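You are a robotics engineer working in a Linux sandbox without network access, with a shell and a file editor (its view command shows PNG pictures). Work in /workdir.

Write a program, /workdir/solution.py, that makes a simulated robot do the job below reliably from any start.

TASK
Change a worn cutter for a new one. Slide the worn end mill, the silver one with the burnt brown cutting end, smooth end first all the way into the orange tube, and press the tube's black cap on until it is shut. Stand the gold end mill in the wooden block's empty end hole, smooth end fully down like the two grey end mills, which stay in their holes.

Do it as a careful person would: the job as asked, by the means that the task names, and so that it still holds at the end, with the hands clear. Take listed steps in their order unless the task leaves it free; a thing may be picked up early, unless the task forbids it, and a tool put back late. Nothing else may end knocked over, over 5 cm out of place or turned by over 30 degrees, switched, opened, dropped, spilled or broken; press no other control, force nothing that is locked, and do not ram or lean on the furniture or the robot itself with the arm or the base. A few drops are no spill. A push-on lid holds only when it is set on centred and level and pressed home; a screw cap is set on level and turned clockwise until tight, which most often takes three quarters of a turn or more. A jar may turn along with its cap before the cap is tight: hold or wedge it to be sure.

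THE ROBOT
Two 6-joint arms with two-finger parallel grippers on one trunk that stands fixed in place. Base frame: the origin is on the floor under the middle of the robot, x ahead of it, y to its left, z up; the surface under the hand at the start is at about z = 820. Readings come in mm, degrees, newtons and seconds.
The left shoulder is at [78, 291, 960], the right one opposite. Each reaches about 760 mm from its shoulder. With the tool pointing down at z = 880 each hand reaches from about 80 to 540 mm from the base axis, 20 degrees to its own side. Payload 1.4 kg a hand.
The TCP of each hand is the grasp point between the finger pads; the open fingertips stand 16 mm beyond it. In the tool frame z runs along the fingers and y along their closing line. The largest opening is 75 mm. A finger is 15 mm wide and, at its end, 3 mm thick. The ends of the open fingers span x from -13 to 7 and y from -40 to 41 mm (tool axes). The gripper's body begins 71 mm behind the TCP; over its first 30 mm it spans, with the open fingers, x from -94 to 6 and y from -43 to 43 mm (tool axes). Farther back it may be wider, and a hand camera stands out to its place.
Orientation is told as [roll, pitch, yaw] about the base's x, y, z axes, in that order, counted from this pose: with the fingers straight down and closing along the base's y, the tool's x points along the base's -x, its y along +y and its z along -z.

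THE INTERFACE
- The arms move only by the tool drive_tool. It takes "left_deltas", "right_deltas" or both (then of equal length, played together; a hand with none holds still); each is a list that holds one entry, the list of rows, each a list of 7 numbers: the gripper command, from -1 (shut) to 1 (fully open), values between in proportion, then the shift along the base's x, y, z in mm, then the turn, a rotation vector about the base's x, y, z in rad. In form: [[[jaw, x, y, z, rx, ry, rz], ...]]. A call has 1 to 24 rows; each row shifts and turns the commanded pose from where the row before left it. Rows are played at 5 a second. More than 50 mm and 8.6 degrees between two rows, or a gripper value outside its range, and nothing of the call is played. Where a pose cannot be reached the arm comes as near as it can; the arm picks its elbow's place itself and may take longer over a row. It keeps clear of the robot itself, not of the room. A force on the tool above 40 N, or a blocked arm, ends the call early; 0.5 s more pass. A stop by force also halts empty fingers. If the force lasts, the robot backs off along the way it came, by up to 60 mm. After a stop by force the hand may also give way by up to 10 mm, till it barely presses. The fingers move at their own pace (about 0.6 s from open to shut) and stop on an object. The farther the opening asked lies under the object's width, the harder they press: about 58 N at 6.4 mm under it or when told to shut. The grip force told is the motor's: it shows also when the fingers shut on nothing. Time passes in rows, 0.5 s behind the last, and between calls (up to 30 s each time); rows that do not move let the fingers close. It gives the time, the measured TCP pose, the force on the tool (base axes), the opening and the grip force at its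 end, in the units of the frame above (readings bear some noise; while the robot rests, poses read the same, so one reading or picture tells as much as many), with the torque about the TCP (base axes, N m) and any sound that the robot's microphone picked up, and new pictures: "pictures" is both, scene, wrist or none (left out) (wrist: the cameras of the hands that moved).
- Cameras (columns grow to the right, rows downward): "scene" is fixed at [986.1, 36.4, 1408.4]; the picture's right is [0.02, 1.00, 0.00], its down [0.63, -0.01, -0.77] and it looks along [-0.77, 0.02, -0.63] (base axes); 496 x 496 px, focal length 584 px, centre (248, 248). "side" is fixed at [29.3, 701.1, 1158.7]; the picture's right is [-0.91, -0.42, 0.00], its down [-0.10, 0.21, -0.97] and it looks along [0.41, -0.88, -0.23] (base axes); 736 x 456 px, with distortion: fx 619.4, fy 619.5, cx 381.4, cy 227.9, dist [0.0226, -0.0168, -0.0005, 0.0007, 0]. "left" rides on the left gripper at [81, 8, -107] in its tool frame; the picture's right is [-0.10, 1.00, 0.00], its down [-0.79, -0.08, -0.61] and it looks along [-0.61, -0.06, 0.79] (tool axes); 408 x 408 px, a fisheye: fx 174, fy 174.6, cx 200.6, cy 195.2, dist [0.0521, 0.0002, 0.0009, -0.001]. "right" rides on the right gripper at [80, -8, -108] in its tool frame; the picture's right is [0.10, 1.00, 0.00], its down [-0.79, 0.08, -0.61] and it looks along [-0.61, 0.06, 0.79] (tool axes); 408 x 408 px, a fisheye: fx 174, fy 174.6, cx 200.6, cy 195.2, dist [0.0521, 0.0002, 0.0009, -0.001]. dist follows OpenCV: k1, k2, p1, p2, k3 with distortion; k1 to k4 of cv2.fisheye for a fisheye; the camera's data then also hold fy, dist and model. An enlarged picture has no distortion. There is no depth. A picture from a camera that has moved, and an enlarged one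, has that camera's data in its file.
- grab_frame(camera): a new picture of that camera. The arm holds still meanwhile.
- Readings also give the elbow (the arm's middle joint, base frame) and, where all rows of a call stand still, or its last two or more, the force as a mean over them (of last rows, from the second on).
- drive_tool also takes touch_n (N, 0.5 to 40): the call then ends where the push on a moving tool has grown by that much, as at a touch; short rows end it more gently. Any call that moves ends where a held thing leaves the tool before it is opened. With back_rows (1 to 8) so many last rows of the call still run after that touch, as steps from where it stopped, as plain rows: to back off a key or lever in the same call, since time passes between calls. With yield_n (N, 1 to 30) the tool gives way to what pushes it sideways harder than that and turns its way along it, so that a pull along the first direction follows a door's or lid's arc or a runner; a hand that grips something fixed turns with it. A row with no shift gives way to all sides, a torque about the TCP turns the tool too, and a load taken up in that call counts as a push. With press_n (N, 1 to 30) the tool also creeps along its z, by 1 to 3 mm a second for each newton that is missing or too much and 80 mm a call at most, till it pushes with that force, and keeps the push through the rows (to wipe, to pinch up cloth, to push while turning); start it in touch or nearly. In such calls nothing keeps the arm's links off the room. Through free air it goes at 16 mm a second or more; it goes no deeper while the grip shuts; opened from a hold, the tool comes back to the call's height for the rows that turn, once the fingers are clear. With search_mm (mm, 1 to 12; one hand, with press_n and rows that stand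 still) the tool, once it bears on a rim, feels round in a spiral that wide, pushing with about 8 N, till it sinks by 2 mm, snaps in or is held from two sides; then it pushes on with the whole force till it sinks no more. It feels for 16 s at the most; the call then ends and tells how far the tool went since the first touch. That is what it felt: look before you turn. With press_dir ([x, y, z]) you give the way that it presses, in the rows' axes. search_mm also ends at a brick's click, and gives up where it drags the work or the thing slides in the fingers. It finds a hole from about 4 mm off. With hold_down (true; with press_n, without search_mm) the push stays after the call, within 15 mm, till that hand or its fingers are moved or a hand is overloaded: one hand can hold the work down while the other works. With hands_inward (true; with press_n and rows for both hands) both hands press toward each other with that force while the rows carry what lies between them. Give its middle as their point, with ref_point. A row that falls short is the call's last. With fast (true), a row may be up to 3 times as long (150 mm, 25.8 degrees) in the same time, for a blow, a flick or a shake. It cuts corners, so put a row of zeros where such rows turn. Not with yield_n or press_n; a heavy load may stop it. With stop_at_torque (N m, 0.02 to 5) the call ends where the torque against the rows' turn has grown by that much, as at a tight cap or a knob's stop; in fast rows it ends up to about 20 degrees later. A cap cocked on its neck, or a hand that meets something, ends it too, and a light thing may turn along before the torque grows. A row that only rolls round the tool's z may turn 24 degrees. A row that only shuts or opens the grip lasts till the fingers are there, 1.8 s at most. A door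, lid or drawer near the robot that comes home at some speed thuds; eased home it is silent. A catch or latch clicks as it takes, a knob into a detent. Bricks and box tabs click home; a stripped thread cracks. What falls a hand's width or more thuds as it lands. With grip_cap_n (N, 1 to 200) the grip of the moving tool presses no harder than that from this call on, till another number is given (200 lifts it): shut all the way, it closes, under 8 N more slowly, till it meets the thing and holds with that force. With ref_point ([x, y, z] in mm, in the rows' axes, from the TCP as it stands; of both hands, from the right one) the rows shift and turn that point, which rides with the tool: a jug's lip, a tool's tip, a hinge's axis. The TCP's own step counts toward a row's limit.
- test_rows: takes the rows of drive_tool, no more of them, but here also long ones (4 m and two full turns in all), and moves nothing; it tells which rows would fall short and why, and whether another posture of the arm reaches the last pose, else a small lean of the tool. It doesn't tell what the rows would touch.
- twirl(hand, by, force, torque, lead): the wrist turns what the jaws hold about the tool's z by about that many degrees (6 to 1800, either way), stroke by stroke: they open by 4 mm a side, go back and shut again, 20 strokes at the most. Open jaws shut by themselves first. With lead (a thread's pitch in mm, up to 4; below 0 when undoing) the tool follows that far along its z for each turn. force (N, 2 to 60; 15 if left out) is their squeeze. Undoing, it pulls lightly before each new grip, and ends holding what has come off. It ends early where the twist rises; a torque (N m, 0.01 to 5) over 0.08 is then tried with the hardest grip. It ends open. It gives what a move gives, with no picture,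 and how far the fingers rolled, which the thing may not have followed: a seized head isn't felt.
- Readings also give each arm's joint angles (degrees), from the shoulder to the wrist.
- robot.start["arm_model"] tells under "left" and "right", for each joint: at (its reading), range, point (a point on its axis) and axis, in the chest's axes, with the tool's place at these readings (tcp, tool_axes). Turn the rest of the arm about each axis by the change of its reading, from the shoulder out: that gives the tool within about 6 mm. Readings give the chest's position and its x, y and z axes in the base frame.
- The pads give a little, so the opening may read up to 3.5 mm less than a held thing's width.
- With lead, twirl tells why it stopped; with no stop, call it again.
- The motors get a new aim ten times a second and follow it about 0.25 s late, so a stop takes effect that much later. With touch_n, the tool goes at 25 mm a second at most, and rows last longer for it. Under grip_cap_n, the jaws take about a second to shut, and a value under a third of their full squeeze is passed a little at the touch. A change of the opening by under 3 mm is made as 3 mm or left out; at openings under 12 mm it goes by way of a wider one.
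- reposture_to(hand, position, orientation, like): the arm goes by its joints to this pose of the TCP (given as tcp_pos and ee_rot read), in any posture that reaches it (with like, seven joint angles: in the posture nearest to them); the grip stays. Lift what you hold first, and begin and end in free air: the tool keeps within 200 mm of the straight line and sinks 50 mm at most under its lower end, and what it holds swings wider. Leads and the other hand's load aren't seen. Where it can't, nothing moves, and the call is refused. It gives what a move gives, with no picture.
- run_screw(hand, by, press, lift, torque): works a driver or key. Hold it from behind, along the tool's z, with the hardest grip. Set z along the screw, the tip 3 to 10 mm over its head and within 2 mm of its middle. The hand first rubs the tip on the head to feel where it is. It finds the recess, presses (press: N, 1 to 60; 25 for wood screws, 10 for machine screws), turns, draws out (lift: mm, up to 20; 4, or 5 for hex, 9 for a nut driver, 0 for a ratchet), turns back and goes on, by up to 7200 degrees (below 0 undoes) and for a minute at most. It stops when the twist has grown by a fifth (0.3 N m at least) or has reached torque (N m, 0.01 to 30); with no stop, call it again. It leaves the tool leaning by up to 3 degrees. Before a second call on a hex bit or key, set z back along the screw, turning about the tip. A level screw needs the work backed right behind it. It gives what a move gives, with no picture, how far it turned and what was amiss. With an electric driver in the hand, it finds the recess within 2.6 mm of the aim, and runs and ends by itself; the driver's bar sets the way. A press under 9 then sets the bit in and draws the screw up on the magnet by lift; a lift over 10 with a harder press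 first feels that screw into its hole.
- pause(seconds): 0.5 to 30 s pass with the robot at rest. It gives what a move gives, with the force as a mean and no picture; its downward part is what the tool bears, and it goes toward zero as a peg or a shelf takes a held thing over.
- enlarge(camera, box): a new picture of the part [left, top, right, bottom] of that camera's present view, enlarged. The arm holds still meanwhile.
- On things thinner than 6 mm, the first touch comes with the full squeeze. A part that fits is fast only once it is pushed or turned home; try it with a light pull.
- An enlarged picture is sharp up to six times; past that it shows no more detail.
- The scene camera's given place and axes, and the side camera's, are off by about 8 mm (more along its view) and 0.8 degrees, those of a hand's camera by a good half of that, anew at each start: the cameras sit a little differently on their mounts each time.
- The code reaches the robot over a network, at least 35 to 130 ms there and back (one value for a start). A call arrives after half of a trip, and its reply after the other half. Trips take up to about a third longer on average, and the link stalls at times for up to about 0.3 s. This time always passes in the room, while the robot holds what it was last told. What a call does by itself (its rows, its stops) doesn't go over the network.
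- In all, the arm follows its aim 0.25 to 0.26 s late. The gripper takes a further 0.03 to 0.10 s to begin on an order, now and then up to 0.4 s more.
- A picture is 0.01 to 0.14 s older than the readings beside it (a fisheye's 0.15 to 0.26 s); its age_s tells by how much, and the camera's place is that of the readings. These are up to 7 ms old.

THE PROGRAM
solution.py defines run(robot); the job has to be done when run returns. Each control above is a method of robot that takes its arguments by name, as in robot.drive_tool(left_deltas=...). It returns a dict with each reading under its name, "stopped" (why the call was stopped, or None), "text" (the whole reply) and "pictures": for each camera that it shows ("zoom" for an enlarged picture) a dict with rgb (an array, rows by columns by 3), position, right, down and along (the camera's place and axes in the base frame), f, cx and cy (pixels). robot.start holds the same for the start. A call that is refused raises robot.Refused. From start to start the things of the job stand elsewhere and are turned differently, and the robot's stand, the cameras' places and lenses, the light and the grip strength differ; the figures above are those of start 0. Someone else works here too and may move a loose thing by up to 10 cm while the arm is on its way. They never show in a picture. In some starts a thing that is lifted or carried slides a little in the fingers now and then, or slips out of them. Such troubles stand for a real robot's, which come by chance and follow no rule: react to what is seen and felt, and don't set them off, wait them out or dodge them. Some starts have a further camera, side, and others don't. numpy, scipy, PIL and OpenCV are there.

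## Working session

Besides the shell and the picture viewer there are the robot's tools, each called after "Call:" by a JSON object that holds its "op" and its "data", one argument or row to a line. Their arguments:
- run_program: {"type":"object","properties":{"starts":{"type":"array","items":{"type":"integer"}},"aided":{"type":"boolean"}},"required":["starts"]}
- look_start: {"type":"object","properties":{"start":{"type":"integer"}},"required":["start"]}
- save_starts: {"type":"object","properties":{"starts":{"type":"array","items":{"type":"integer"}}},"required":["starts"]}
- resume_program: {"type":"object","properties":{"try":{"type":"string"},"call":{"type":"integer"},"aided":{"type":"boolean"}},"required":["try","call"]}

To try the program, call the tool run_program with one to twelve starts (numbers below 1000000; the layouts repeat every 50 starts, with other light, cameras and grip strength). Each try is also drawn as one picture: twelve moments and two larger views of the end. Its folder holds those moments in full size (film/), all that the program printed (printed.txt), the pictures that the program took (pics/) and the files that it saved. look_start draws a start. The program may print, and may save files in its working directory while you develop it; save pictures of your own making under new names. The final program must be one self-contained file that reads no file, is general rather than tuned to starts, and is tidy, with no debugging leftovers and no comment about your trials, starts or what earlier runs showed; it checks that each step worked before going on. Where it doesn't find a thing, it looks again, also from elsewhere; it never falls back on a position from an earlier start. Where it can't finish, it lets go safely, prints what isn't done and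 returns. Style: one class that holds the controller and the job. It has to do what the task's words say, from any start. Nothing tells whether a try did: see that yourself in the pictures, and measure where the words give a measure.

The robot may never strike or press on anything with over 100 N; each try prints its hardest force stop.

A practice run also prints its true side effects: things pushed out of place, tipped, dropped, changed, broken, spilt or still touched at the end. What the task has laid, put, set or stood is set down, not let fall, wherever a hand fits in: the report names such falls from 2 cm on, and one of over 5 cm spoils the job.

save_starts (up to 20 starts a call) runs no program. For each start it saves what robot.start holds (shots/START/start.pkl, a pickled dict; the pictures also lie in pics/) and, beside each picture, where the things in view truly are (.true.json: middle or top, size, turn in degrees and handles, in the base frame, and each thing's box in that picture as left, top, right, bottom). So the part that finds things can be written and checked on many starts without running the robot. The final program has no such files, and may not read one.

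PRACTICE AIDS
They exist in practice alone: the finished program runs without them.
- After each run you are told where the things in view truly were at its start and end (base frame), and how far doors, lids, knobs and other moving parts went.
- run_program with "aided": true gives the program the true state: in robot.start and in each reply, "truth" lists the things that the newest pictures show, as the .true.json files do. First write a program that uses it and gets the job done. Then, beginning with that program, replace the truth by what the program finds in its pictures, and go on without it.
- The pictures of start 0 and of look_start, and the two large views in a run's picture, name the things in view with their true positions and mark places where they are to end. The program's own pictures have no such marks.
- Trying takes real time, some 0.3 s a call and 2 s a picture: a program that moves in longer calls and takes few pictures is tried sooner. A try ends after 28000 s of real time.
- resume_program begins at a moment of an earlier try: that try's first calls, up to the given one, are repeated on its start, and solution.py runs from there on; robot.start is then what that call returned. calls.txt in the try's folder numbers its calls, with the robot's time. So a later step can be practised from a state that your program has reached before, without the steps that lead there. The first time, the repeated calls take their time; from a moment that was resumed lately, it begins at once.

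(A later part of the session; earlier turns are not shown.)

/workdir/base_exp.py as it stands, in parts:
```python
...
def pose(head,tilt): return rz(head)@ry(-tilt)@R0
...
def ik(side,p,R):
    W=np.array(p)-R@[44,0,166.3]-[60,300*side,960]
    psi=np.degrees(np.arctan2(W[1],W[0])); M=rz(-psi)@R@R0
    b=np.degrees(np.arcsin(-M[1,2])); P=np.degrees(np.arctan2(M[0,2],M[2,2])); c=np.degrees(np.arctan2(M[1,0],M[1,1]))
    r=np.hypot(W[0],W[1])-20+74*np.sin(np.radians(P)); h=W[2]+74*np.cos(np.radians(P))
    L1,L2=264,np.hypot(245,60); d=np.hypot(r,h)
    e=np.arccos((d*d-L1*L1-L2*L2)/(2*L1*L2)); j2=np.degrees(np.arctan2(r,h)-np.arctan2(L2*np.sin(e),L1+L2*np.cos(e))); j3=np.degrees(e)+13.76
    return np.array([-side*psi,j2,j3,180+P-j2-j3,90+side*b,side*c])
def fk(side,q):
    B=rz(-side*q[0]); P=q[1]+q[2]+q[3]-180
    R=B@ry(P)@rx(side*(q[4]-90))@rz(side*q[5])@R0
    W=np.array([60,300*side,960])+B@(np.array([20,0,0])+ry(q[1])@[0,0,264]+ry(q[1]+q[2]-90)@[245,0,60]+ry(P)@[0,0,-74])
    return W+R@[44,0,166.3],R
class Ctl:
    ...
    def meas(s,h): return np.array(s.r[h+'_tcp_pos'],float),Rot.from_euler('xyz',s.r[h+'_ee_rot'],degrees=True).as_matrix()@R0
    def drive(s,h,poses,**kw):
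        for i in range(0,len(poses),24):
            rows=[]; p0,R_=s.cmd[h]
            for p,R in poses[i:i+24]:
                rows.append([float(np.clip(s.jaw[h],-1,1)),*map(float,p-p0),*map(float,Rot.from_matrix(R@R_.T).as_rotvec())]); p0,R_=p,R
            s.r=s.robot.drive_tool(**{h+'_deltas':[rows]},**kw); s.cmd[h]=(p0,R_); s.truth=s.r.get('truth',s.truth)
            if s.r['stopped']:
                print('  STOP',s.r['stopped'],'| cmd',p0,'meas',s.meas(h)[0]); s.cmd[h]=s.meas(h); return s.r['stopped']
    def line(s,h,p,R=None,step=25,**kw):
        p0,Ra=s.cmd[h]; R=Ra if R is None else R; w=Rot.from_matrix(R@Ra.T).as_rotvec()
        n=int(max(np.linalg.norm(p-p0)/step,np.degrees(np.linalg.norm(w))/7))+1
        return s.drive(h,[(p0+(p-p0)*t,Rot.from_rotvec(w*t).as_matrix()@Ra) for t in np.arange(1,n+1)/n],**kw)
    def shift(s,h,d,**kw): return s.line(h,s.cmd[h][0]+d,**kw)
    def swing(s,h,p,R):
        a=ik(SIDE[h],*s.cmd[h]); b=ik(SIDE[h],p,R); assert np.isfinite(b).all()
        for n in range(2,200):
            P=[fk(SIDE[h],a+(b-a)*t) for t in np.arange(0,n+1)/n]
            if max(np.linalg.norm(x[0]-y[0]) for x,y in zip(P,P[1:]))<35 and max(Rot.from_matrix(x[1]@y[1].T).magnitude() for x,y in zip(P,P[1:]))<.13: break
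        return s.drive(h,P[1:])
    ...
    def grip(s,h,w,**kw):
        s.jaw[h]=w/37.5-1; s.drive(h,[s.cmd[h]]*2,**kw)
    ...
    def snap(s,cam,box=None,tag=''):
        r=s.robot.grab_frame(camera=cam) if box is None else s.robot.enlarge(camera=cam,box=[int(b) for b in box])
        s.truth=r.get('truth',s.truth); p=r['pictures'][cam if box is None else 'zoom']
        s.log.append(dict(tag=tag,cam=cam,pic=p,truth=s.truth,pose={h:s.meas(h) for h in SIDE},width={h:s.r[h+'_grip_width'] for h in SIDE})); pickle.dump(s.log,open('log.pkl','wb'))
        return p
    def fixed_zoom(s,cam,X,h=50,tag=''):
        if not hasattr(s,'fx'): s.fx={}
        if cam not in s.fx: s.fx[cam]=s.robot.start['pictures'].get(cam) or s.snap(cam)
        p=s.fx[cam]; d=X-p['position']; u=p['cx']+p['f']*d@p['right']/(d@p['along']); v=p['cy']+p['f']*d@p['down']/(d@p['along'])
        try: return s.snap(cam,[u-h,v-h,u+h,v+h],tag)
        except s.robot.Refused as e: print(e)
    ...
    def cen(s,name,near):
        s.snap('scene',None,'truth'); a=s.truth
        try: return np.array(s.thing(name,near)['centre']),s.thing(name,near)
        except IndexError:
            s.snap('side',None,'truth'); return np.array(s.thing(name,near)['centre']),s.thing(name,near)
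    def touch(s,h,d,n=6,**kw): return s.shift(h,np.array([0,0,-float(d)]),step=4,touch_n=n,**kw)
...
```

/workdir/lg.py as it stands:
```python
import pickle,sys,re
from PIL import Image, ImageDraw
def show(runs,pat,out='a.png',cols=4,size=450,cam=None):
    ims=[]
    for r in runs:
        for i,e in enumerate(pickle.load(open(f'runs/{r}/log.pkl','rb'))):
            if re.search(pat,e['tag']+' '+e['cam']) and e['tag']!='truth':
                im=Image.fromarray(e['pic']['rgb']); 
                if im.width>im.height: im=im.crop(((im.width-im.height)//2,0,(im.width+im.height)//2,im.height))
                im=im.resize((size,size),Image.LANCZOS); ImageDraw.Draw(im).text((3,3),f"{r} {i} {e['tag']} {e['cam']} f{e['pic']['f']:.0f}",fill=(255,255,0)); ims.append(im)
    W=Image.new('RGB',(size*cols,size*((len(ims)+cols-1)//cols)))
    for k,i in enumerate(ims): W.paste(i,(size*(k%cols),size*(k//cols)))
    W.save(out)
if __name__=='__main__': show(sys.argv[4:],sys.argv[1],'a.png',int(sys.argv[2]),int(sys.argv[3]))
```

View /workdir/a.png

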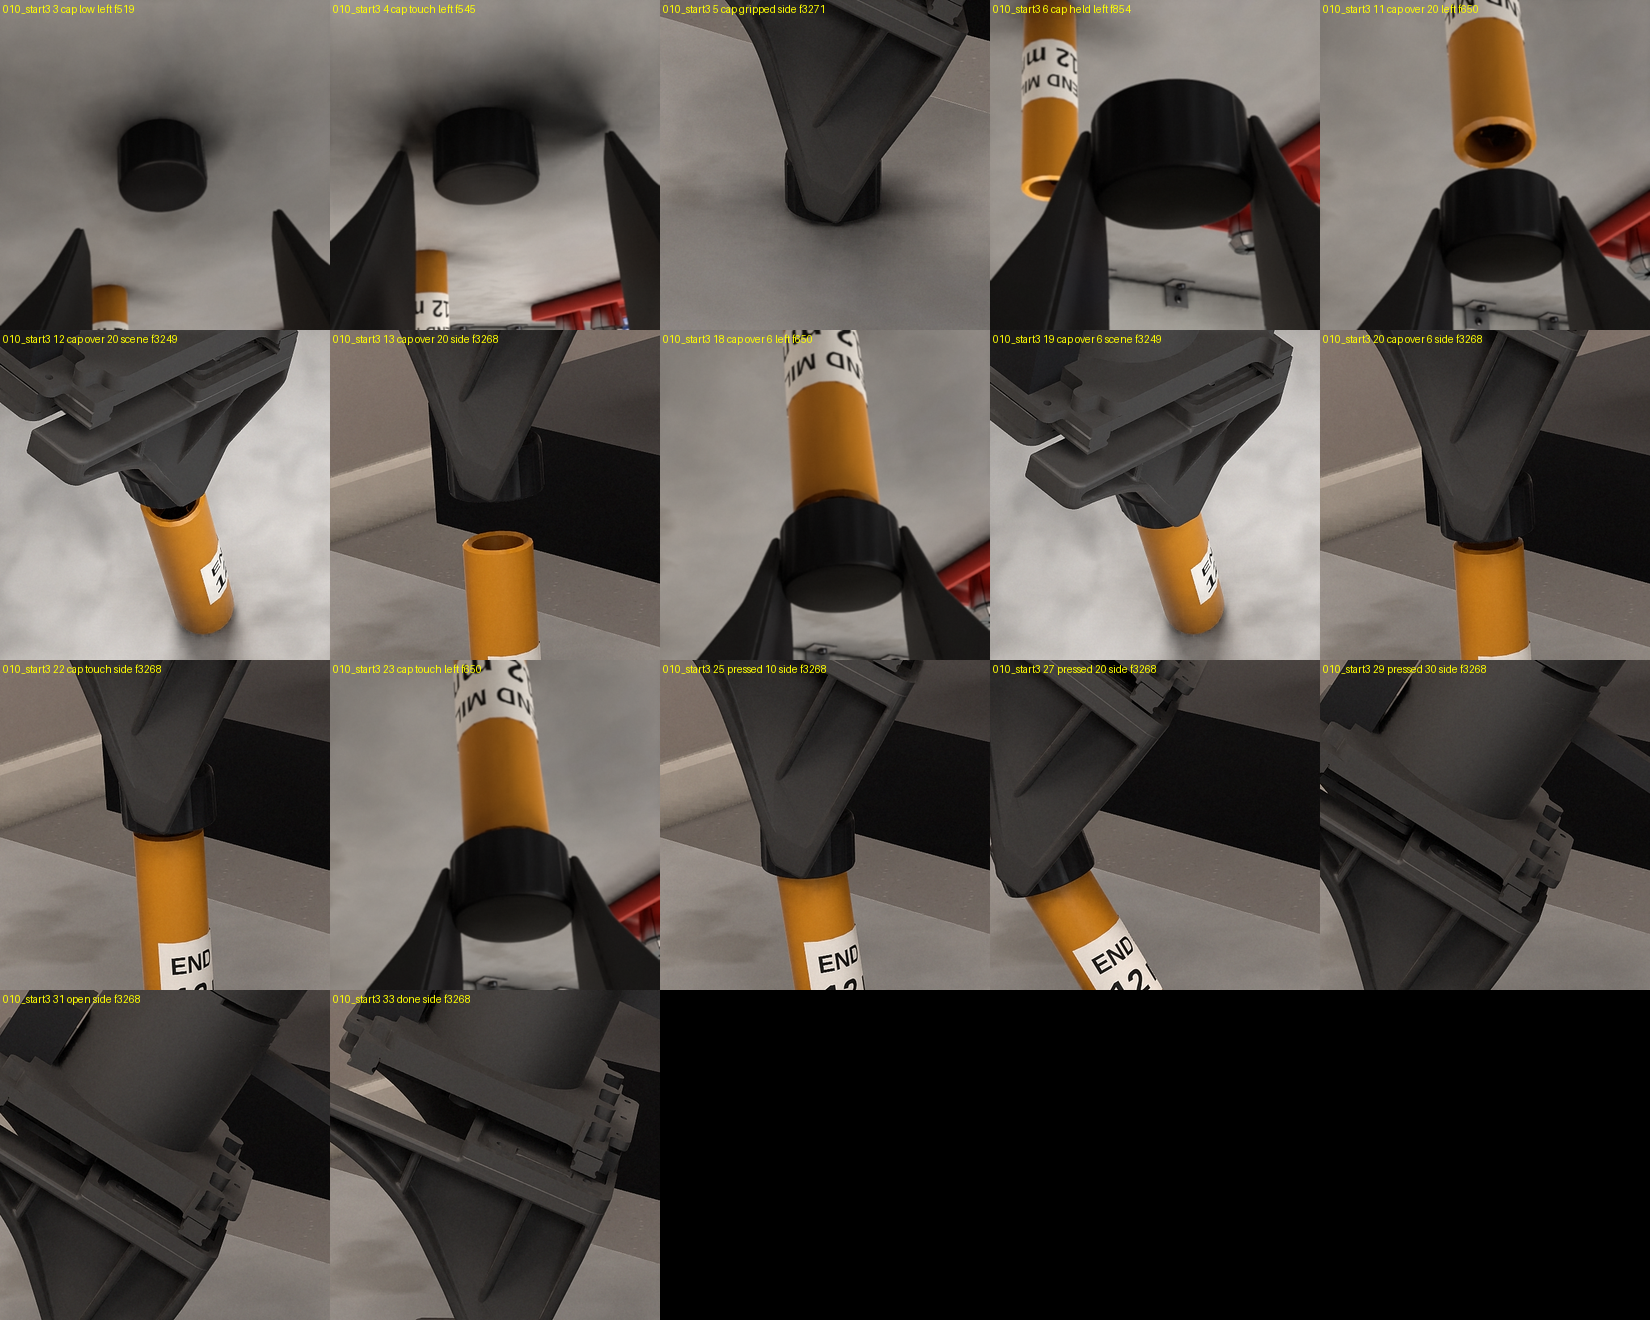

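```bash
cd /workdir && sed -n 72,120p runs/010_start3/calls.txt | tr '\n' ';'; echo; python - <<'E'
import json,glob
zs=set()
for f in sorted(glob.glob('shots/*/pics/*scene.true.json')):
    d=json.load(open(f)); 
    T=d if isinstance(d,list) else d.get('things',d)
    for t in T:
        if t['name'] in('tube cap','end mill block','end mill tube'): zs.add((t['name'],tuple(t.get('foot_top_z',[])),tuple(t['size'])))
print(zs); print(json.dumps(d)[:1800])
E
cat summ.py; python summ.py 0 30
```

```text
72 69.4 s grab_frame;73 70.6 s drive_tool;74 70.6 s grab_frame;75 70.7 s grab_frame;76 71.9 s drive_tool;77 72.0 s grab_frame;78 73.7 s drive_tool;79 75.3 s drive_tool;80 76.1 s drive_tool;81 76.8 s drive_tool;82 76.9 s enlarge;83 80.2 s drive_tool;84 80.3 s enlarge;85 81.0 s drive_tool;86 83.4 s drive_tool;87 84.4 s drive_tool;88 84.4 s enlarge;89 86.4 s drive_tool;90 86.5 s enlarge;91 88.0 s drive_tool;92 90.8 s drive_tool;93 90.9 s grab_frame;94 91.8 s drive_tool;95 94.6 s drive_tool;96 94.7 s grab_frame;97 95.5 s drive_tool;98 98.2 s drive_tool;99 98.3 s grab_frame;100 99.1 s drive_tool;101 101.8 s drive_tool;102 101.9 s grab_frame;103 102.0 s enlarge;104 102.0 s enlarge;105 102.1 s enlarge;106 102.2 s grab_frame;107 103.0 s drive_tool;108 105.7 s drive_tool;109 105.8 s grab_frame;110 106.6 s drive_tool;111 109.3 s drive_tool;112 109.4 s grab_frame;113 110.2 s drive_tool;114 113.0 s drive_tool;115 113.0 s grab_frame;116 113.1 s enlarge;117 113.2 s enlarge;118 113.2 s enlarge;119 114.2 s drive_tool;120 114.3 s grab_frame;
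{('end mill block', (820.0, 856.0), (160.0, 44.0, 36.0)), ('end mill tube', (820.0, 912.0), (24.0, 24.0, 92.0)), ('tube cap', (820.0, 838.0), (32.0, 32.0, 18.0))}
{"time_s": 0.0, "things": [{"name": "worn 12 mm end mill", "centre": [394.0, 50.0, 826.0], "size": [12.0, 12.0, 83.0], "yaw": -90.0, "tilt": 90, "foot_top_z": [818.0, 833.0], "box": [271, 282, 305, 326]}, {"name": "tube", "top": [549.0, 25.0, 824.0], "size": [14.0, 14.0], "yaw": 135.0}, {"name": "end mill tube", "centre": [549.0, 25.0, 866.0], "size": [24.0, 24.0, 92.0], "yaw": 135.0, "tilt": 0, "foot_top_z": [820.0, 912.0], "box": [200, 314, 224, 387]}, {"name": "12 mm end mill", "centre": [508.0, 100.0, 826.0], "size": [12.0, 12.0, 83.0], "yaw": -90.0, "tilt": 90, "foot_top_z": [820.0, 832.0], "box": [267, 348, 306, 404]}, {"name": "fourth block hole", "top": [670.0, 13.0, 828.0], "size": [14.0, 14.0], "yaw": -90.0}, {"name": "tube cap", "centre": [410.0, -40.0, 829.0], "size": [32.0, 32.0, 18.0], "yaw": -90.0, "tilt": 0, "foot_top_z": [820.0, 838.0], "box": [212, 276, 236, 301]}, {"name": "tool holder", "centre": [412.0, 453.0, 1087.0], "size": [63.0, 63.0, 159.0], "yaw": -90.0, "tilt": 0, "foot_top_z": [1008.0, 1167.0]}, {"name": "tool holder", "centre": [499.0, 461.0, 1082.0], "size": [63.0, 63.0, 148.0], "yaw": -90.0, "tilt": 0, "foot_top_z": [1008.0, 1156.0]}, {"name": "12 mm end mill", "centre": [670.0, 127.0, 869.0], "size": [12.0, 12.0, 83.0], "yaw": -90.0, "tilt": 0, "foot_top_z": [828.0, 911.0], "box": [235, 438, 249, 485]}]}
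import json,glob,pickle,sys,numpy as np
for s in range(int(sys.argv[1]),int(sys.argv[2])):
    try: d=pickle.load(open(f'shots/{s}/start.pkl','rb'))
    except: continue
    th={}
    for f in glob.glob(f'shots/{s}/pics/*.true.json'):
        for t in json.load(open(f))['things']:
            th[(t['name'],tuple(t.get('centre',t.get('top'))))]=t
    print('==',s,list(d['pictures']),d['left_tcp_pos'],d['right_tcp_pos'],d['chest position'],d['pictures']['scene']['position'],d['pictures']['scene']['f'])
    o=[]
    for (n,c),t in sorted(th.items()):
        if any(k in n for k in('mill','tube','hole')): o.append(f"{n}{[int(x) for x in c]} y{t['yaw']:.0f} t{t.get('tilt')}")
    print('   ','; '.join(o))
== 0 ['scene', 'right', 'left', 'side'] [295.0, 159.5, 1024.0] [264.7, -71.0, 1023.3] [-0.1, 0.1, 960.0] [ 986.1   36.4 1408.4] 583.6
    12 mm end mill[459, 150, 826] y-90 t90; 12 mm end mill[620, 101, 869] y-50 t0; 12 mm end mill[620, 177, 869] y-90 t0; end mill block[620, 120, 838] y-90 t0; end mill tube[487, 61, 866] y-115 t0; fourth block hole[620, 63, 828] y-90 tNone; tube[487, 61, 824] y-115 tNone; tube cap[360, 10, 829] y-90 t0; worn 12 mm end mill[344, 100, 826] y-90 t90
== 1 ['scene', 'right', 'left', 'side'] [260.4, 78.5, 1025.2] [299.9, -143.6, 1023.7] [0.0, -0.0, 960.0] [ 813.1  105.4 1573.5] 573.5
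    12 mm end mill[459, 50, 826] y-90 t90; 12 mm end mill[620, 1, 869] y-50 t0; 12 mm end mill[620, 77, 869] y-90 t0; end mill block[620, 20, 838] y-90 t0; end mill tube[481, -77, 866] y-151 t0; fourth block hole[620, -37, 828] y-90 tNone; tube[481, -77, 824] y-151 tNone; tube cap[360, -90, 829] y-90 t0; worn 12 mm end mill[343, 0, 826] y-90 t90
== 2 ['scene', 'right', 'left', 'side'] [301.9, 144.0, 1023.3] [261.2, -77.8, 1023.7] [-0.0, -0.0, 960.0] [1057.6  294.7 1368.1] 608.3
    12 mm end mill[559, 150, 826] y-90 t90; 12 mm end mill[720, 101, 869] y-50 t0; 12 mm end mill[720, 177, 869] y-90 t0; end mill tube[499, -51, 866] y-172 t0; fourth block hole[720, 63, 828] y-90 tNone; tube[499, -51, 824] y-172 tNone; tube cap[460, 10, 829] y-90 t0; worn 12 mm end mill[444, 100, 826] y-90 t90
== 3 ['scene', 'right', 'left', 'side'] [297.5, 153.1, 1023.4] [293.5, -156.7, 1023.0] [0.1, 0.1, 960.0] [ 802.3  -80.5 1600.5] 550.2
    12 mm end mill[459, 150, 826] y-90 t90; 12 mm end mill[620, 101, 869] y-50 t0; 12 mm end mill[620, 177, 869] y-90 t0; end mill block[620, 120, 838] y-90 t0; end mill tube[398, -117, 866] y-130 t0; fourth block hole[620, 63, 828] y-90 tNone; tube[398, -117, 824] y-130 tNone; tube cap[360, 10, 829] y-90 t0; worn 12 mm end mill[344, 100, 826] y-90 t90
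== 4 ['scene', 'right', 'left', 'side'] [276.8, 443.0, 1020.7] [298.9, -143.6, 1023.2] [0.1, 0.1, 960.1] [ 592.1  627.9 1630. ] 601.4
    12 mm end mill[559, 100, 826] y-90 t90; end mill tube[472, -153, 866] y-133 t0; fourth block hole[720, 13, 828] y-90 tNone; tube[472, -153, 824] y-133 tNone; tube cap[460, -40, 829] y-90 t0; worn 12 mm end mill[444, 50, 826] y-90 t90
== 5 ['scene', 'right', 'left', 'side'] [270.0, 450.5, 1020.2] [282.9, -174.8, 1022.8] [-0.0, -0.1, 960.1] [ 135.9  546.4 1606.8] 473.5
    12 mm end mill[559, 100, 826] y-90 t90; end mill tube[450, -104, 866] y-123 t0; fourth block hole[720, 13, 828] y-90 tNone; tube[450, -104, 824] y-123 tNone; tube cap[460, -40, 829] y-90 t0; worn 12 mm end mill[444, 50, 826] y-90 t90
== 6 ['scene', 'right', 'left', 'side'] [260.1, 462.2, 1021.2] [260.9, -82.6, 1023.4] [-0.1, -0.1, 960.0] [ 863.3  810.4 1882.1] 653.2
    12 mm end mill[559, 100, 826] y-90 t90; end mill tube[520, -34, 866] y55 t0; fourth block hole[720, 13, 828] y-90 tNone; tube[520, -34, 824] y55 tNone; tube cap[460, -40, 829] y-90 t0; worn 12 mm end mill[444, 50, 826] y-90 t90
== 7 ['scene', 'right', 'left', 'side'] [251.7, 102.9, 1023.9] [298.9, -145.3, 1023.5] [0.2, -0.1, 960.1] [ 942.3  -13.9 1524.4] 569.6
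    12 mm end mill[509, 100, 826] y-90 t90; 12 mm end mill[670, 51, 869] y-50 t0; 12 mm end mill[670, 127, 869] y-90 t0; end mill tube[501, 8, 866] y86 t0; fourth block hole[670, 13, 828] y-90 tNone; tube[501, 8, 824] y86 tNone; tube cap[410, -40, 829] y-90 t0; worn 12 mm end mill[394, 50, 826] y-90 t90
== 8 ['scene', 'right', 'left', 'side'] [300.0, 145.8, 1023.6] [297.3, -149.8, 1023.6] [-0.0, -0.1, 959.9] [ 921.5  221.1 1495.2] 561.2
    12 mm end mill[509, 100, 826] y-90 t90; 12 mm end mill[670, 51, 869] y-50 t0; 12 mm end mill[670, 127, 869] y-90 t0; end mill block[670, 70, 838] y-90 t0; end mill tube[409, -94, 866] y73 t0; fourth block hole[670, 13, 828] y-90 tNone; tube[409, -94, 824] y73 tNone; tube cap[410, -40, 829] y-90 t0; worn 12 mm end mill[394, 50, 826] y-90 t90
== 9 ['scene', 'right', 'left', 'side'] [254.5, 101.8, 1023.0] [248.1, -111.9, 1023.7] [-0.0, 0.2, 959.8] [ 982.1  288.1 1384.1] 636.7
    12 mm end mill[508, 100, 826] y-90 t90; 12 mm end mill[670, 127, 869] y-90 t0; end mill tube[549, 25, 866] y135 t0; fourth block hole[670, 13, 828] y-90 tNone; tube[549, 25, 824] y135 tNone; tube cap[410, -40, 829] y-90 t0; worn 12 mm end mill[394, 50, 826] y-90 t90
== 10 ['scene', 'right', 'left', 'side'] [269.0, 450.0, 1025.4] [252.0, -103.5, 1023.8] [0.0, 0.0, 960.0] [1098.2  148.1 1431.6] 606.2
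    12 mm end mill[508, 100, 826] y-90 t90; end mill tube[403, -98, 866] y93 t0; fourth block hole[670, 13, 828] y-90 tNone; tube[403, -98, 824] y93 tNone; tube cap[410, -40, 829] y-90 t0; worn 12 mm end mill[394, 50, 826] y-90 t90
== 11 ['scene', 'right', 'left', 'side'] [261.9, 79.4, 1023.5] [300.1, -152.6, 1026.3] [-0.0, 0.0, 960.2] [ 964.4  173.  1509.1] 570.0
    12 mm end mill[559, 50, 826] y-90 t90; end mill tube[461, -131, 866] y-93 t0; fourth block hole[720, -37, 828] y-90 tNone; tube[461, -131, 824] y-93 tNone; tube cap[460, -90, 829] y-90 t0; worn 12 mm end mill[443, 0, 826] y-90 t90
== 12 ['scene', 'right', 'left', 'side'] [277.3, 440.8, 1021.9] [288.6, -169.1, 1023.4] [0.0, -0.1, 960.0] [ 925.   361.1 1633.7] 666.9
    12 mm end mill[559, 100, 826] y-90 t90; end mill tube[468, -163, 866] y69 t0; fourth block hole[720, 13, 828] y-90 tNone; tube[468, -163, 824] y69 tNone; tube cap[460, -40, 829] y-90 t0; worn 12 mm end mill[444, 50, 826] y-90 t90
== 13 ['scene', 'right', 'left', 'side'] [291.7, 162.1, 1023.7] [259.7, -81.7, 1023.7] [-0.1, -0.0, 960.0] [ 891.2  211.8 1545.9] 588.6
    12 mm end mill[509, 100, 826] y-90 t90; 12 mm end mill[670, 51, 869] y-50 t0; 12 mm end mill[670, 127, 869] y-90 t0; end mill block[670, 70, 838] y-90 t0; end mill tube[419, 8, 866] y25 t0; fourth block hole[670, 13, 828] y-90 tNone; tube[419, 8, 824] y25 tNone; tube cap[410, -40, 829] y-90 t0; worn 12 mm end mill[394, 50, 826] y-90 t90
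== 14 ['scene', 'right', 'left', 'side'] [301.1, 142.3, 1023.6] [249.6, -112.8, 1023.0] [0.1, -0.1, 960.0] [ 774.2  261.6 1573.7] 680.7
    12 mm end mill[459, 50, 826] y-90 t90; 12 mm end mill[620, 1, 869] y-50 t0; 12 mm end mill[620, 77, 869] y-90 t0; end mill block[620, 20, 838] y-90 t0; end mill tube[477, -17, 866] y21 t0; fourth block hole[620, -37, 828] y-90 tNone; tube[477, -17, 824] y21 tNone; tube cap[360, -90, 829] y-90 t0; worn 12 mm end mill[343, 0, 826] y-90 t90
== 15 ['scene', 'right', 'left', 'side'] [297.8, 147.4, 1023.9] [262.7, -73.1, 1022.2] [-0.0, -0.0, 960.0] [ 752.3  241.7 1603.3] 588.3
    12 mm end mill[459, 150, 826] y-90 t90; 12 mm end mill[620, 101, 869] y-50 t0; 12 mm end mill[620, 177, 869] y-90 t0; end mill block[620, 120, 838] y-90 t0; end mill tube[430, 3, 866] y74 t0; fourth block hole[620, 63, 828] y-90 tNone; tube[430, 3, 824] y74 tNone; tube cap[360, 10, 829] y-90 t0; worn 12 mm end mill[344, 100, 826] y-90 t90
== 16 ['scene', 'right', 'left', 'side'] [258.9, 90.7, 1018.6] [299.9, -147.2, 1023.4] [-0.0, -0.2, 959.9] [ 834.7  133.3 1552.1] 558.2
    12 mm end mill[459, 100, 826] y-90 t90; 12 mm end mill[620, 51, 869] y-50 t0; 12 mm end mill[620, 127, 869] y-90 t0; end mill block[620, 70, 838] y-90 t0; end mill tube[427, -185, 866] y89 t0; fourth block hole[620, 13, 828] y-90 tNone; tube[427, -185, 824] y89 tNone; tube cap[360, -40, 829] y-90 t0; worn 12 mm end mill[344, 50, 826] y-90 t90
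== 17 ['scene', 'right', 'left', 'side'] [292.1, 162.1, 1023.3] [253.9, -102.3, 1022.9] [0.1, 0.0, 960.2] [ 969.2  161.3 1415. ] 590.8
    12 mm end mill[459, 100, 826] y-90 t90; 12 mm end mill[620, 51, 869] y-50 t0; 12 mm end mill[620, 127, 869] y-90 t0; end mill block[620, 70, 838] y-90 t0; end mill tube[467, 48, 866] y-165 t0; fourth block hole[620, 13, 828] y-90 tNone; tube[467, 48, 824] y-165 tNone; tube cap[360, -40, 829] y-90 t0; worn 12 mm end mill[344, 50, 826] y-90 t90
== 18 ['scene', 'right', 'left', 'side'] [293.4, 162.5, 1023.0] [256.0, -95.4, 1023.6] [-0.0, 0.1, 959.8] [ 166.  -568.3 1368.9] 681.4
    12 mm end mill[508, 100, 826] y-90 t90; 12 mm end mill[670, 51, 869] y-50 t0; 12 mm end mill[670, 127, 869] y-90 t0; end mill block[670, 70, 838] y-90 t0; end mill tube[499, -24, 866] y178 t0; fourth block hole[670, 13, 828] y-90 tNone; tube[499, -24, 824] y178 tNone; tube cap[410, -40, 829] y-90 t0; worn 12 mm end mill[394, 50, 826] y-90 t90
== 19 ['scene', 'right', 'left', 'side'] [258.7, 84.9, 1023.7] [277.2, -183.5, 1023.1] [0.1, -0.2, 960.0] [1024.1  -86.9 1424.4] 577.3
    12 mm end mill[509, 50, 826] y-90 t90; 12 mm end mill[670, 1, 869] y-50 t0; 12 mm end mill[670, 77, 869] y-90 t0; end mill tube[458, -174, 866] y130 t0; fourth block hole[670, -37, 828] y-90 tNone; tube[458, -174, 824] y130 tNone; tube cap[410, -90, 829] y-90 t0; worn 12 mm end mill[393, 0, 826] y-90 t90
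== 20 ['scene', 'right', 'left', 'side'] [286.3, 170.7, 1023.3] [264.9, -58.6, 1022.4] [0.1, 0.0, 960.3] [1039.2  123.4 1399. ] 567.0
    12 mm end mill[509, 150, 826] y-90 t90; 12 mm end mill[670, 101, 869] y-50 t0; 12 mm end mill[670, 177, 869] y-90 t0; end mill block[670, 120, 838] y-90 t0; end mill tube[400, 63, 866] y-32 t0; fourth block hole[670, 63, 828] y-90 tNone; tube[400, 63, 824] y-32 tNone; tube cap[410, 10, 829] y-90 t0; worn 12 mm end mill[394, 100, 826] y-90 t90
== 21 ['scene', 'right', 'left', 'side'] [286.8, 174.1, 1023.0] [248.8, -111.5, 1022.5] [-0.2, 0.1, 960.1] [ 187.3 -548.5 1386.3] 581.3
    12 mm end mill[559, 150, 826] y-90 t90; end mill tube[434, -65, 866] y51 t0; fourth block hole[720, 63, 828] y-90 tNone; tube[434, -65, 824] y51 tNone; tube cap[460, 10, 829] y-90 t0; worn 12 mm end mill[444, 100, 826] y-90 t90
== 22 ['scene', 'right', 'left', 'side'] [287.8, 168.3, 1023.5] [250.3, -111.0, 1023.6] [-0.1, -0.2, 959.9] [ 956.6  365.3 1449.4] 658.0
    12 mm end mill[559, 100, 826] y-90 t90; end mill tube[545, 29, 866] y62 t0; fourth block hole[720, 13, 828] y-90 tNone; tube[545, 29, 824] y62 tNone; tube cap[460, -40, 829] y-90 t0; worn 12 mm end mill[444, 50, 826] y-90 t90
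== 23 ['scene', 'right', 'left', 'side'] [298.0, 146.0, 1023.6] [251.0, -109.1, 1022.7] [0.2, -0.1, 959.9] [1056.8  252.9 1853.4] 681.4
    12 mm end mill[509, 100, 826] y-90 t90; 12 mm end mill[670, 51, 869] y-50 t0; 12 mm end mill[670, 127, 869] y-90 t0; end mill block[670, 70, 838] y-90 t0; end mill tube[402, 10, 866] y169 t0; fourth block hole[670, 13, 828] y-90 tNone; tube[402, 10, 824] y169 tNone; tube cap[410, -40, 829] y-90 t0; worn 12 mm end mill[394, 50, 826] y-90 t90
== 24 ['scene', 'right', 'left', 'side'] [252.9, 102.6, 1023.9] [296.4, -160.5, 1026.4] [0.0, -0.0, 960.0] [ 863.2  330.7 1477.2] 630.9
    12 mm end mill[509, 100, 826] y-90 t90; 12 mm end mill[670, 51, 869] y-50 t0; 12 mm end mill[670, 127, 869] y-90 t0; end mill tube[480, -97, 866] y-82 t0; fourth block hole[670, 13, 828] y-90 tNone; tube[480, -97, 824] y-82 tNone; tube cap[410, -40, 829] y-90 t0; worn 12 mm end mill[394, 50, 826] y-90 t90
== 25 ['scene', 'right', 'left', 'side'] [279.1, 185.3, 1023.0] [264.4, -63.9, 1023.3] [-0.1, 0.0, 960.1] [ 996.1   96.8 1459.4] 551.7
    12 mm end mill[509, 150, 826] y-90 t90; 12 mm end mill[670, 101, 869] y-50 t0; 12 mm end mill[670, 177, 869] y-90 t0; end mill block[670, 120, 838] y-90 t0; end mill tube[380, 66, 866] y-86 t0; fourth block hole[670, 63, 828] y-90 tNone; tube[380, 66, 824] y-86 tNone; tube cap[410, 10, 829] y-90 t0; worn 12 mm end mill[394, 100, 826] y-90 t90
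== 26 ['scene', 'right', 'left', 'side'] [250.4, 112.0, 1022.4] [254.8, -98.2, 1023.5] [-0.0, -0.1, 959.9] [ 907.1   88.4 1590.4] 595.0
    12 mm end mill[558, 100, 826] y-90 t90; end mill tube[564, -56, 866] y152 t0; fourth block hole[720, 13, 828] y-90 tNone; tube[564, -56, 824] y152 tNone; tube cap[460, -40, 829] y-90 t0; worn 12 mm end mill[444, 50, 826] y-90 t90
== 27 ['scene', 'right', 'left', 'side'] [260.2, 77.7, 1024.5] [288.1, -166.8, 1023.7] [0.1, 0.1, 960.0] [ 981.6   20.  1416.1] 580.5
    12 mm end mill[459, 100, 826] y-90 t90; 12 mm end mill[620, 51, 869] y-50 t0; 12 mm end mill[620, 127, 869] y-90 t0; end mill block[620, 70, 838] y-90 t0; end mill tube[416, -130, 866] y-109 t0; fourth block hole[620, 13, 828] y-90 tNone; tube[416, -130, 824] y-109 tNone; tube cap[360, -40, 829] y-90 t0; worn 12 mm end mill[344, 50, 826] y-90 t90
== 28 ['scene', 'right', 'left', 'side'] [212.2, 495.7, 1021.5] [291.3, -161.7, 1023.5] [0.2, -0.2, 960.0] [ 897.7  -83.4 1535.4] 574.8
    12 mm end mill[459, 100, 826] y-90 t90; 12 mm end mill[620, 51, 869] y-50 t0; end mill block[620, 70, 838] y-90 t0; end mill tube[442, -104, 866] y-84 t0; fourth block hole[620, 13, 828] y-90 tNone; tube[442, -104, 824] y-84 tNone; tube cap[360, -40, 829] y-90 t0; worn 12 mm end mill[344, 50, 826] y-90 t90
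== 29 ['scene', 'right', 'left', 'side'] [259.2, 88.0, 1023.7] [256.4, -95.5, 1023.0] [-0.2, 0.1, 960.1] [ 827.7  105.  1572.4] 550.3
    12 mm end mill[459, 100, 826] y-90 t90; 12 mm end mill[620, 51, 869] y-50 t0; 12 mm end mill[620, 127, 869] y-90 t0; end mill block[620, 70, 838] y-90 t0; end mill tube[471, -21, 866] y-113 t0; fourth block hole[620, 13, 828] y-90 tNone; tube[471, -21, 824] y-113 tNone; tube cap[360, -40, 829] y-90 t0; worn 12 mm end mill[344, 50, 826] y-90 t90
```

```bash
cd /workdir && cat base_exp.py > solution.py && cat >> solution.py <<'E'
def jac(sd,q):
    p,R=fk(sd,q); J=np.zeros((6,6))
    for i in range(6):
        d=np.zeros(6); d[i]=1e-3; p2,R2=fk(sd,q+d); J[:3,i]=(p2-p)/np.radians(1e-3)/1000; J[3:,i]=Rot.from_matrix(R2@R.T).as_rotvec()/np.radians(1e-3)
    return J
def run(robot):
    c=Ctl(robot); h='left'; c.jaw[h]=-1
    np.set_printoptions(precision=2,suppress=True,linewidth=200)
    c.fx={'scene':c.snap('scene',None,'truth'),'side':c.snap('side',None,'truth')}
    def tell(t):
        q=ik(1,*c.meas(h)); qc=ik(1,*c.cmd[h]); w=np.r_[c.r[h+'_wrist_force'],c.r[h+'_wrist_torque']]
        print(t,'p',c.meas(h)[0],'dq',qc-q,'tau',jac(1,q).T@w,'F',w[:3])
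    # underside of the cap
    P=np.array([520,20,1020.])
    c.swing(h,P,pose(-30,100)); c.fixed_zoom('scene',P,25,'under'); print(c.cen('tube cap',P))
    c.swing(h,P+[0,0,60],pose(-30,125)); c.fixed_zoom('scene',P+[0,0,60],30,'under'); print(c.cen('tube cap',P))
    # stiffness: press the held cap on the table
    K=np.array([370,60,845.]); R=pose(-38,30)
    c.swing(h,K+[0,0,150],R); c.line(h,K+[0,0,20]); c.touch(h,50); c.grip(h,60); c.shift(h,np.array([0,0,80.]))
    c.jaw[h]=-1; K=np.array([400,170,845.]); R=pose(-21,10)
    c.swing(h,K+[0,0,80],R); c.line(h,K+[0,0,20]); c.touch(h,50); tell('touch')
    for i in range(9):
        c.shift(h,np.array([0,0,-6.])); c.drive(h,[c.cmd[h]]*3); tell(i)
    for i in range(3):
        c.shift(h,np.array([0,0,18.])); c.drive(h,[c.cmd[h]]*3); tell(i)
    c.shift(h,np.array([0,0,50.]))
    for d in ([20,0,0],[-20,0,0],[0,20,0],[0,-20,0],[0,0,20],[0,0,-20]):
        c.shift(h,np.array(d,float)); c.drive(h,[c.cmd[h]]*3); tell(d)
    print(c.r['text'])
E
```

```text
(no output)
```

Call:
{"op": "resume_program", "data": {
  "try": "010_start3",
  "call": 89,
  "aided": true
}}

```text
start 3: the program ran to its end; ended at 141 s after 53 calls; force stops 0; side effects: none; picture: runs/011_start3/film.png
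truly, at the start (base frame, mm): worn 12 mm end mill middle [344.0, 100.0, 826.0], turned -90.0 degrees; tube top [398.0, -117.0, 824.0], turned -130.0 degrees; end mill tube middle [398.0, -117.0, 866.0], turned -130.0 degrees; 12 mm end mill middle [459.0, 150.0, 826.0], turned -90.0 degrees; fourth block hole top [620.0, 63.0, 828.0], turned -90.0 degrees; tube cap middle [360.0, 10.0, 829.0], turned -90.0 degrees; 12 mm end mill middle [620.0, 177.0, 869.0], turned -90.0 degrees; 12 mm end mill middle [620.0, 101.0, 869.0], turned -50.0 degrees; end mill block middle [620.0, 120.0, 838.0], turned -90.0 degrees; collet nut middle [620.0, 320.0, 927.0], turned -90.0 degrees; collet middle [626.0, -140.0, 844.0], turned -90.0 degrees; collet middle [626.0, -192.0, 844.0], turned -90.0 degrees; collet middle [626.0, -244.0, 844.0], turned -90.0 degrees; tool holder middle [449.0, 511.0, 1082.0], turned -90.0 degrees; collet chuck middle [620.0, 320.0, 882.0], turned -90.0 degrees; collet tray middle [650.0, -190.0, 829.0], turned -88.0 degrees
truly, at the end (base frame, mm): tube top [405.0, -125.0, 824.0], turned -136.0 degrees; end mill tube middle [405.0, -125.0, 866.0], turned -136.0 degrees; 12 mm end mill middle [459.0, 150.0, 826.0], turned -90.0 degrees; fourth block hole top [620.0, 63.0, 828.0], turned -90.0 degrees; tube cap middle [382.0, 59.0, 829.0], turned -77.0 degrees; 12 mm end mill middle [620.0, 177.0, 869.0], turned -90.0 degrees; end mill block middle [620.0, 120.0, 838.0], turned -90.0 degrees; 12 mm end mill middle [620.0, 101.0, 869.0], turned -50.0 degrees; collet chuck middle [620.0, 320.0, 882.0], turned -90.0 degrees; collet nut middle [620.0, 320.0, 927.0], turned -90.0 degrees; taper wiper middle [750.0, 260.0, 873.0], turned -90.0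 degrees; collet middle [626.0, -140.0, 844.0], turned -90.0 degrees; collet middle [676.0, -140.0, 844.0], turned -90.0 degrees; measure button middle [625.0, -485.0, 901.0], slid to -0.0 (shut 0.0, open 4.0); collet middle [626.0, -192.0, 844.0], turned -90.0 degrees; collet tray middle [650.0, -190.0, 829.0], turned -88.0 degrees
truly, parts that move: measure button slides from 0 (shut) to 4 (open) mm: -0 at the start, -0 to -0 on the way, -0 at the end
-0.03  3.75  2.76 -6.11 -0.   -0.03] tau [-0.04 -6.11 -3.94  0.26  0.04 -0.01] F [ 0.3  0.  18.6]
6 p [398.4 169.9 835. ] dq [-0.05  4.46  3.15 -7.21 -0.01 -0.05] tau [ 0.29 -7.48 -4.49  0.61 -0.11  0.02] F [-1.1 -0.4 23.2]
7 p [398.4 169.9 834.7] dq [-0.05  5.19  3.52 -8.31 -0.01 -0.05] tau [-0.15 -8.13 -4.65  0.86  0.12 -0.06] F [-1.5  1.1 25.5]
8 p [398.6 169.8 834.1] dq [-0.05  5.95  3.77 -9.22 -0.01 -0.05] tau [ 0.25 -9.04 -5.17  0.9  -0.08 -0.02] F [-2.1  0.2 28.2]
0 p [398.1 170.1 835.3] dq [-0.04  3.91  2.52 -5.92 -0.01 -0.04] tau [ 0.19 -6.07 -3.56  0.55 -0.05  0.02] F [-1.2 -0.1 18.9]
1 p [398.2 170.  836.4] dq [-0.05  1.92  1.19 -2.61 -0.01 -0.05] tau [ 0.23 -3.21 -1.83  0.32 -0.06  0.02] F [-1.  -0.3 10. ]
2 p [395.2 171.5 837.5] dq [ 0.    0.23 -0.56  0.13  0.    0.  ] tau [ 0.1   0.49  1.27  0.84 -0.06  0.04] F [-3.3  0.9 -0.2]
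[20, 0, 0] p [417.  169.7 888.4] dq [-0.18  0.32 -0.45  0.43 -0.14 -0.28] tau [ 0.36  0.54  1.64  1.18 -0.18  0.09] F [-5.   0.7 -0.6]
[-20, 0, 0] p [398.8 172.6 882.9] dq [ 0.35 -1.34  0.63 -0.29  0.05  0.35] tau [ 0.1  -0.32 -1.28 -0.96 -0.   -0.03] F [ 3.7 -1.6  0.1]
[0, 20, 0] p [398.1 190.3 884.1] dq [-0.08 -1.21  0.68 -0.37 -0.17 -0.17] tau [ 0.14 -0.32 -1.26 -0.92 -0.07  0.05] F [ 3.6 -1.7  0.2]
[0, -20, 0] p [396.  171.9 887.2] dq [ 0.19  0.14 -0.47  0.12  0.25  0.28] tau [-0.27  0.35  1.17  0.82  0.13 -0.09] F [-3.   2.1 -0.4]
[0, 0, 20] p [396.4 172.  901.4] dq [ 0.22 -0.93 -0.33  0.25  0.25  0.32] tau [-0.43  0.7   0.23 -0.3   0.21 -0.1 ] F [ 1.3  0.9 -2.4]
[0, 0, -20] p [398.7 171.  890.3] dq [ 0.21  0.18  0.22 -0.1   0.25  0.3 ] tau [-0.12 -0.43 -0.94 -0.58  0.02 -0.03] F [ 2.4 -0.5  0.8]
time_s: 141.4
left_tcp_pos: [398.7, 171.0, 890.3]
left_ee_rot: [-0.4, -9.9, -21.1]
left_wrist_force: [2.4, -0.5, 0.8]
left_mean force: [1.54, -0.38, 1.43]
left_wrist_torque: [-0.03, 0.02, -0.02]
left_grip_width: 0.0
left_finger_force: 16.2
left_joint angles: [20.7, 22.7, 0.0, 96.8, 50.6, 89.5, -0.5]
left_elbow: [174.0, 257.0, 1203.9]
right_tcp_pos: [230.8, -400.1, 1030.9]
right_ee_rot: [-0.2, -9.7, -29.9]
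right_wrist_force: [-1.2, 0.5, -1.0]
right_mean force: [0.0, -0.11, -0.09]
right_wrist_torque: [0.02, 0.02, 0.02]
right_grip_width: 74.9
right_finger_force: 0.1
right_joint angles: [-30.1, -14.1, 0.0, 104.2, 80.1, 90.2, -0.2]
right_elbow: [21.8, -277.9, 1216.0]
left joints allow a turn about the tool's z of: [120.0, -120.0]
chest position: [0.1, 0.1, 960.0]
chest axes: [[1.0, 0.0, 0.0], [0.0, 1.0, 0.0], [0.0, 0.0, 1.0]]
```

```bash
cd /workdir && head -22 runs/011_start3/printed.txt; python lg.py '.*' 2 600 011_start3
```

```text
(array([ 531.,   11., 1024.]), {'name': 'tube cap', 'centre': [531.0, 11.0, 1024.0], 'size': [32.0, 32.0, 18.0], 'yaw': -99.0, 'tilt': 71, 'foot_top_z': [1000.0, 1048.0]})
(array([ 537.,    9., 1058.]), {'name': 'tube cap', 'centre': [537.0, 9.0, 1058.0], 'size': [32.0, 32.0, 18.0], 'yaw': -113.0, 'tilt': 84, 'foot_top_z': [1035.0, 1081.0]})
  STOP stopped in row 5 (left hand): the force on the tool changed by as much as was asked; the commanded pose now lies on the row's line, as far along as the tool got | cmd [370.  60. 815.] meas [378.3  55.5 842.7]
  STOP stopped in row 11 (left hand): the force on the tool changed by as much as was asked; the commanded pose now lies on the row's line, as far along as the tool got | cmd [400. 170. 815.] meas [397.5 170.6 838.3]
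touch p [397.5 170.6 838.3] dq [0. 0. 0. 0. 0. 0.] tau [ 0.22  0.07  0.61  0.52 -0.08  0.04] F [-2.1  0.1  0.6]
0 p [398.3 170.  837.2] dq [-0.04  0.55  0.41 -0.66 -0.01 -0.04] tau [ 0.16 -0.72 -0.05  0.36 -0.02  0.02] F [-1.6  0.1  2.6]
1 p [398.4 170.2 836.8] dq [-0.01  1.13  0.96 -1.79 -0.   -0.01] tau [-0.09 -2.06 -1.15  0.25  0.08 -0.05] F [-0.4  0.5  6.5]
2 p [398.3 170.1 836.4] dq [-0.03  1.74  1.46 -2.9  -0.   -0.03] tau [ 0.08 -3.02 -1.91  0.16 -0.01  0.01] F [-0.1 -0.2  9.2]
3 p [398.3 170.1 836. ] dq [-0.03  2.37  1.94 -4.01 -0.   -0.03] tau [-0.33 -4.33 -2.74  0.22  0.18 -0.06] F [ 0.3  0.9 13.2]
4 p [398.6 170.3 835.6] dq [ 0.02  2.98  2.45 -5.14  0.    0.02] tau [-0.07 -5.37 -3.71  0.01  0.1  -0.02] F [ 1.1 -0.2 16. ]
5 p [398.5 170.  835.3] dq [-0.03  3.75  2.76 -6.11 -0.   -0.03] tau [-0.04 -6.11 -3.94  0.26  0.04 -0.01] F [ 0.3  0.  18.6]
6 p [398.4 169.9 835. ] dq [-0.05  4.46  3.15 -7.21 -0.01 -0.05] tau [ 0.29 -7.48 -4.49  0.61 -0.11  0.02] F [-1.1 -0.4 23.2]
7 p [398.4 169.9 834.7] dq [-0.05  5.19  3.52 -8.31 -0.01 -0.05] tau [-0.15 -8.13 -4.65  0.86  0.12 -0.06] F [-1.5  1.1 25.5]
8 p [398.6 169.8 834.1] dq [-0.05  5.95  3.77 -9.22 -0.01 -0.05] tau [ 0.25 -9.04 -5.17  0.9  -0.08 -0.02] F [-2.1  0.2 28.2]
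0 p [398.1 170.1 835.3] dq [-0.04  3.91  2.52 -5.92 -0.01 -0.04] tau [ 0.19 -6.07 -3.56  0.55 -0.05  0.02] F [-1.2 -0.1 18.9]
1 p [398.2 170.  836.4] dq [-0.05  1.92  1.19 -2.61 -0.01 -0.05] tau [ 0.23 -3.21 -1.83  0.32 -0.06  0.02] F [-1.  -0.3 10. ]
2 p [395.2 171.5 837.5] dq [ 0.    0.23 -0.56  0.13  0.    0.  ] tau [ 0.1   0.49  1.27  0.84 -0.06  0.04] F [-3.3  0.9 -0.2]
[20, 0, 0] p [417.  169.7 888.4] dq [-0.18  0.32 -0.45  0.43 -0.14 -0.28] tau [ 0.36  0.54  1.64  1.18 -0.18  0.09] F [-5.   0.7 -0.6]
[-20, 0, 0] p [398.8 172.6 882.9] dq [ 0.35 -1.34  0.63 -0.29  0.05  0.35] tau [ 0.1  -0.32 -1.28 -0.96 -0.   -0.03] F [ 3.7 -1.6  0.1]
[0, 20, 0] p [398.1 190.3 884.1] dq [-0.08 -1.21  0.68 -0.37 -0.17 -0.17] tau [ 0.14 -0.32 -1.26 -0.92 -0.07  0.05] F [ 3.6 -1.7  0.2]
[0, -20, 0] p [396.  171.9 887.2] dq [ 0.19  0.14 -0.47  0.12  0.25  0.28] tau [-0.27  0.35  1.17  0.82  0.13 -0.09] F [-3.   2.1 -0.4]
[0, 0, 20] p [396.4 172.  901.4] dq [ 0.22 -0.93 -0.33  0.25  0.25  0.32] tau [-0.43  0.7   0.23 -0.3   0.21 -0.1 ] F [ 1.3  0.9 -2.4]
```

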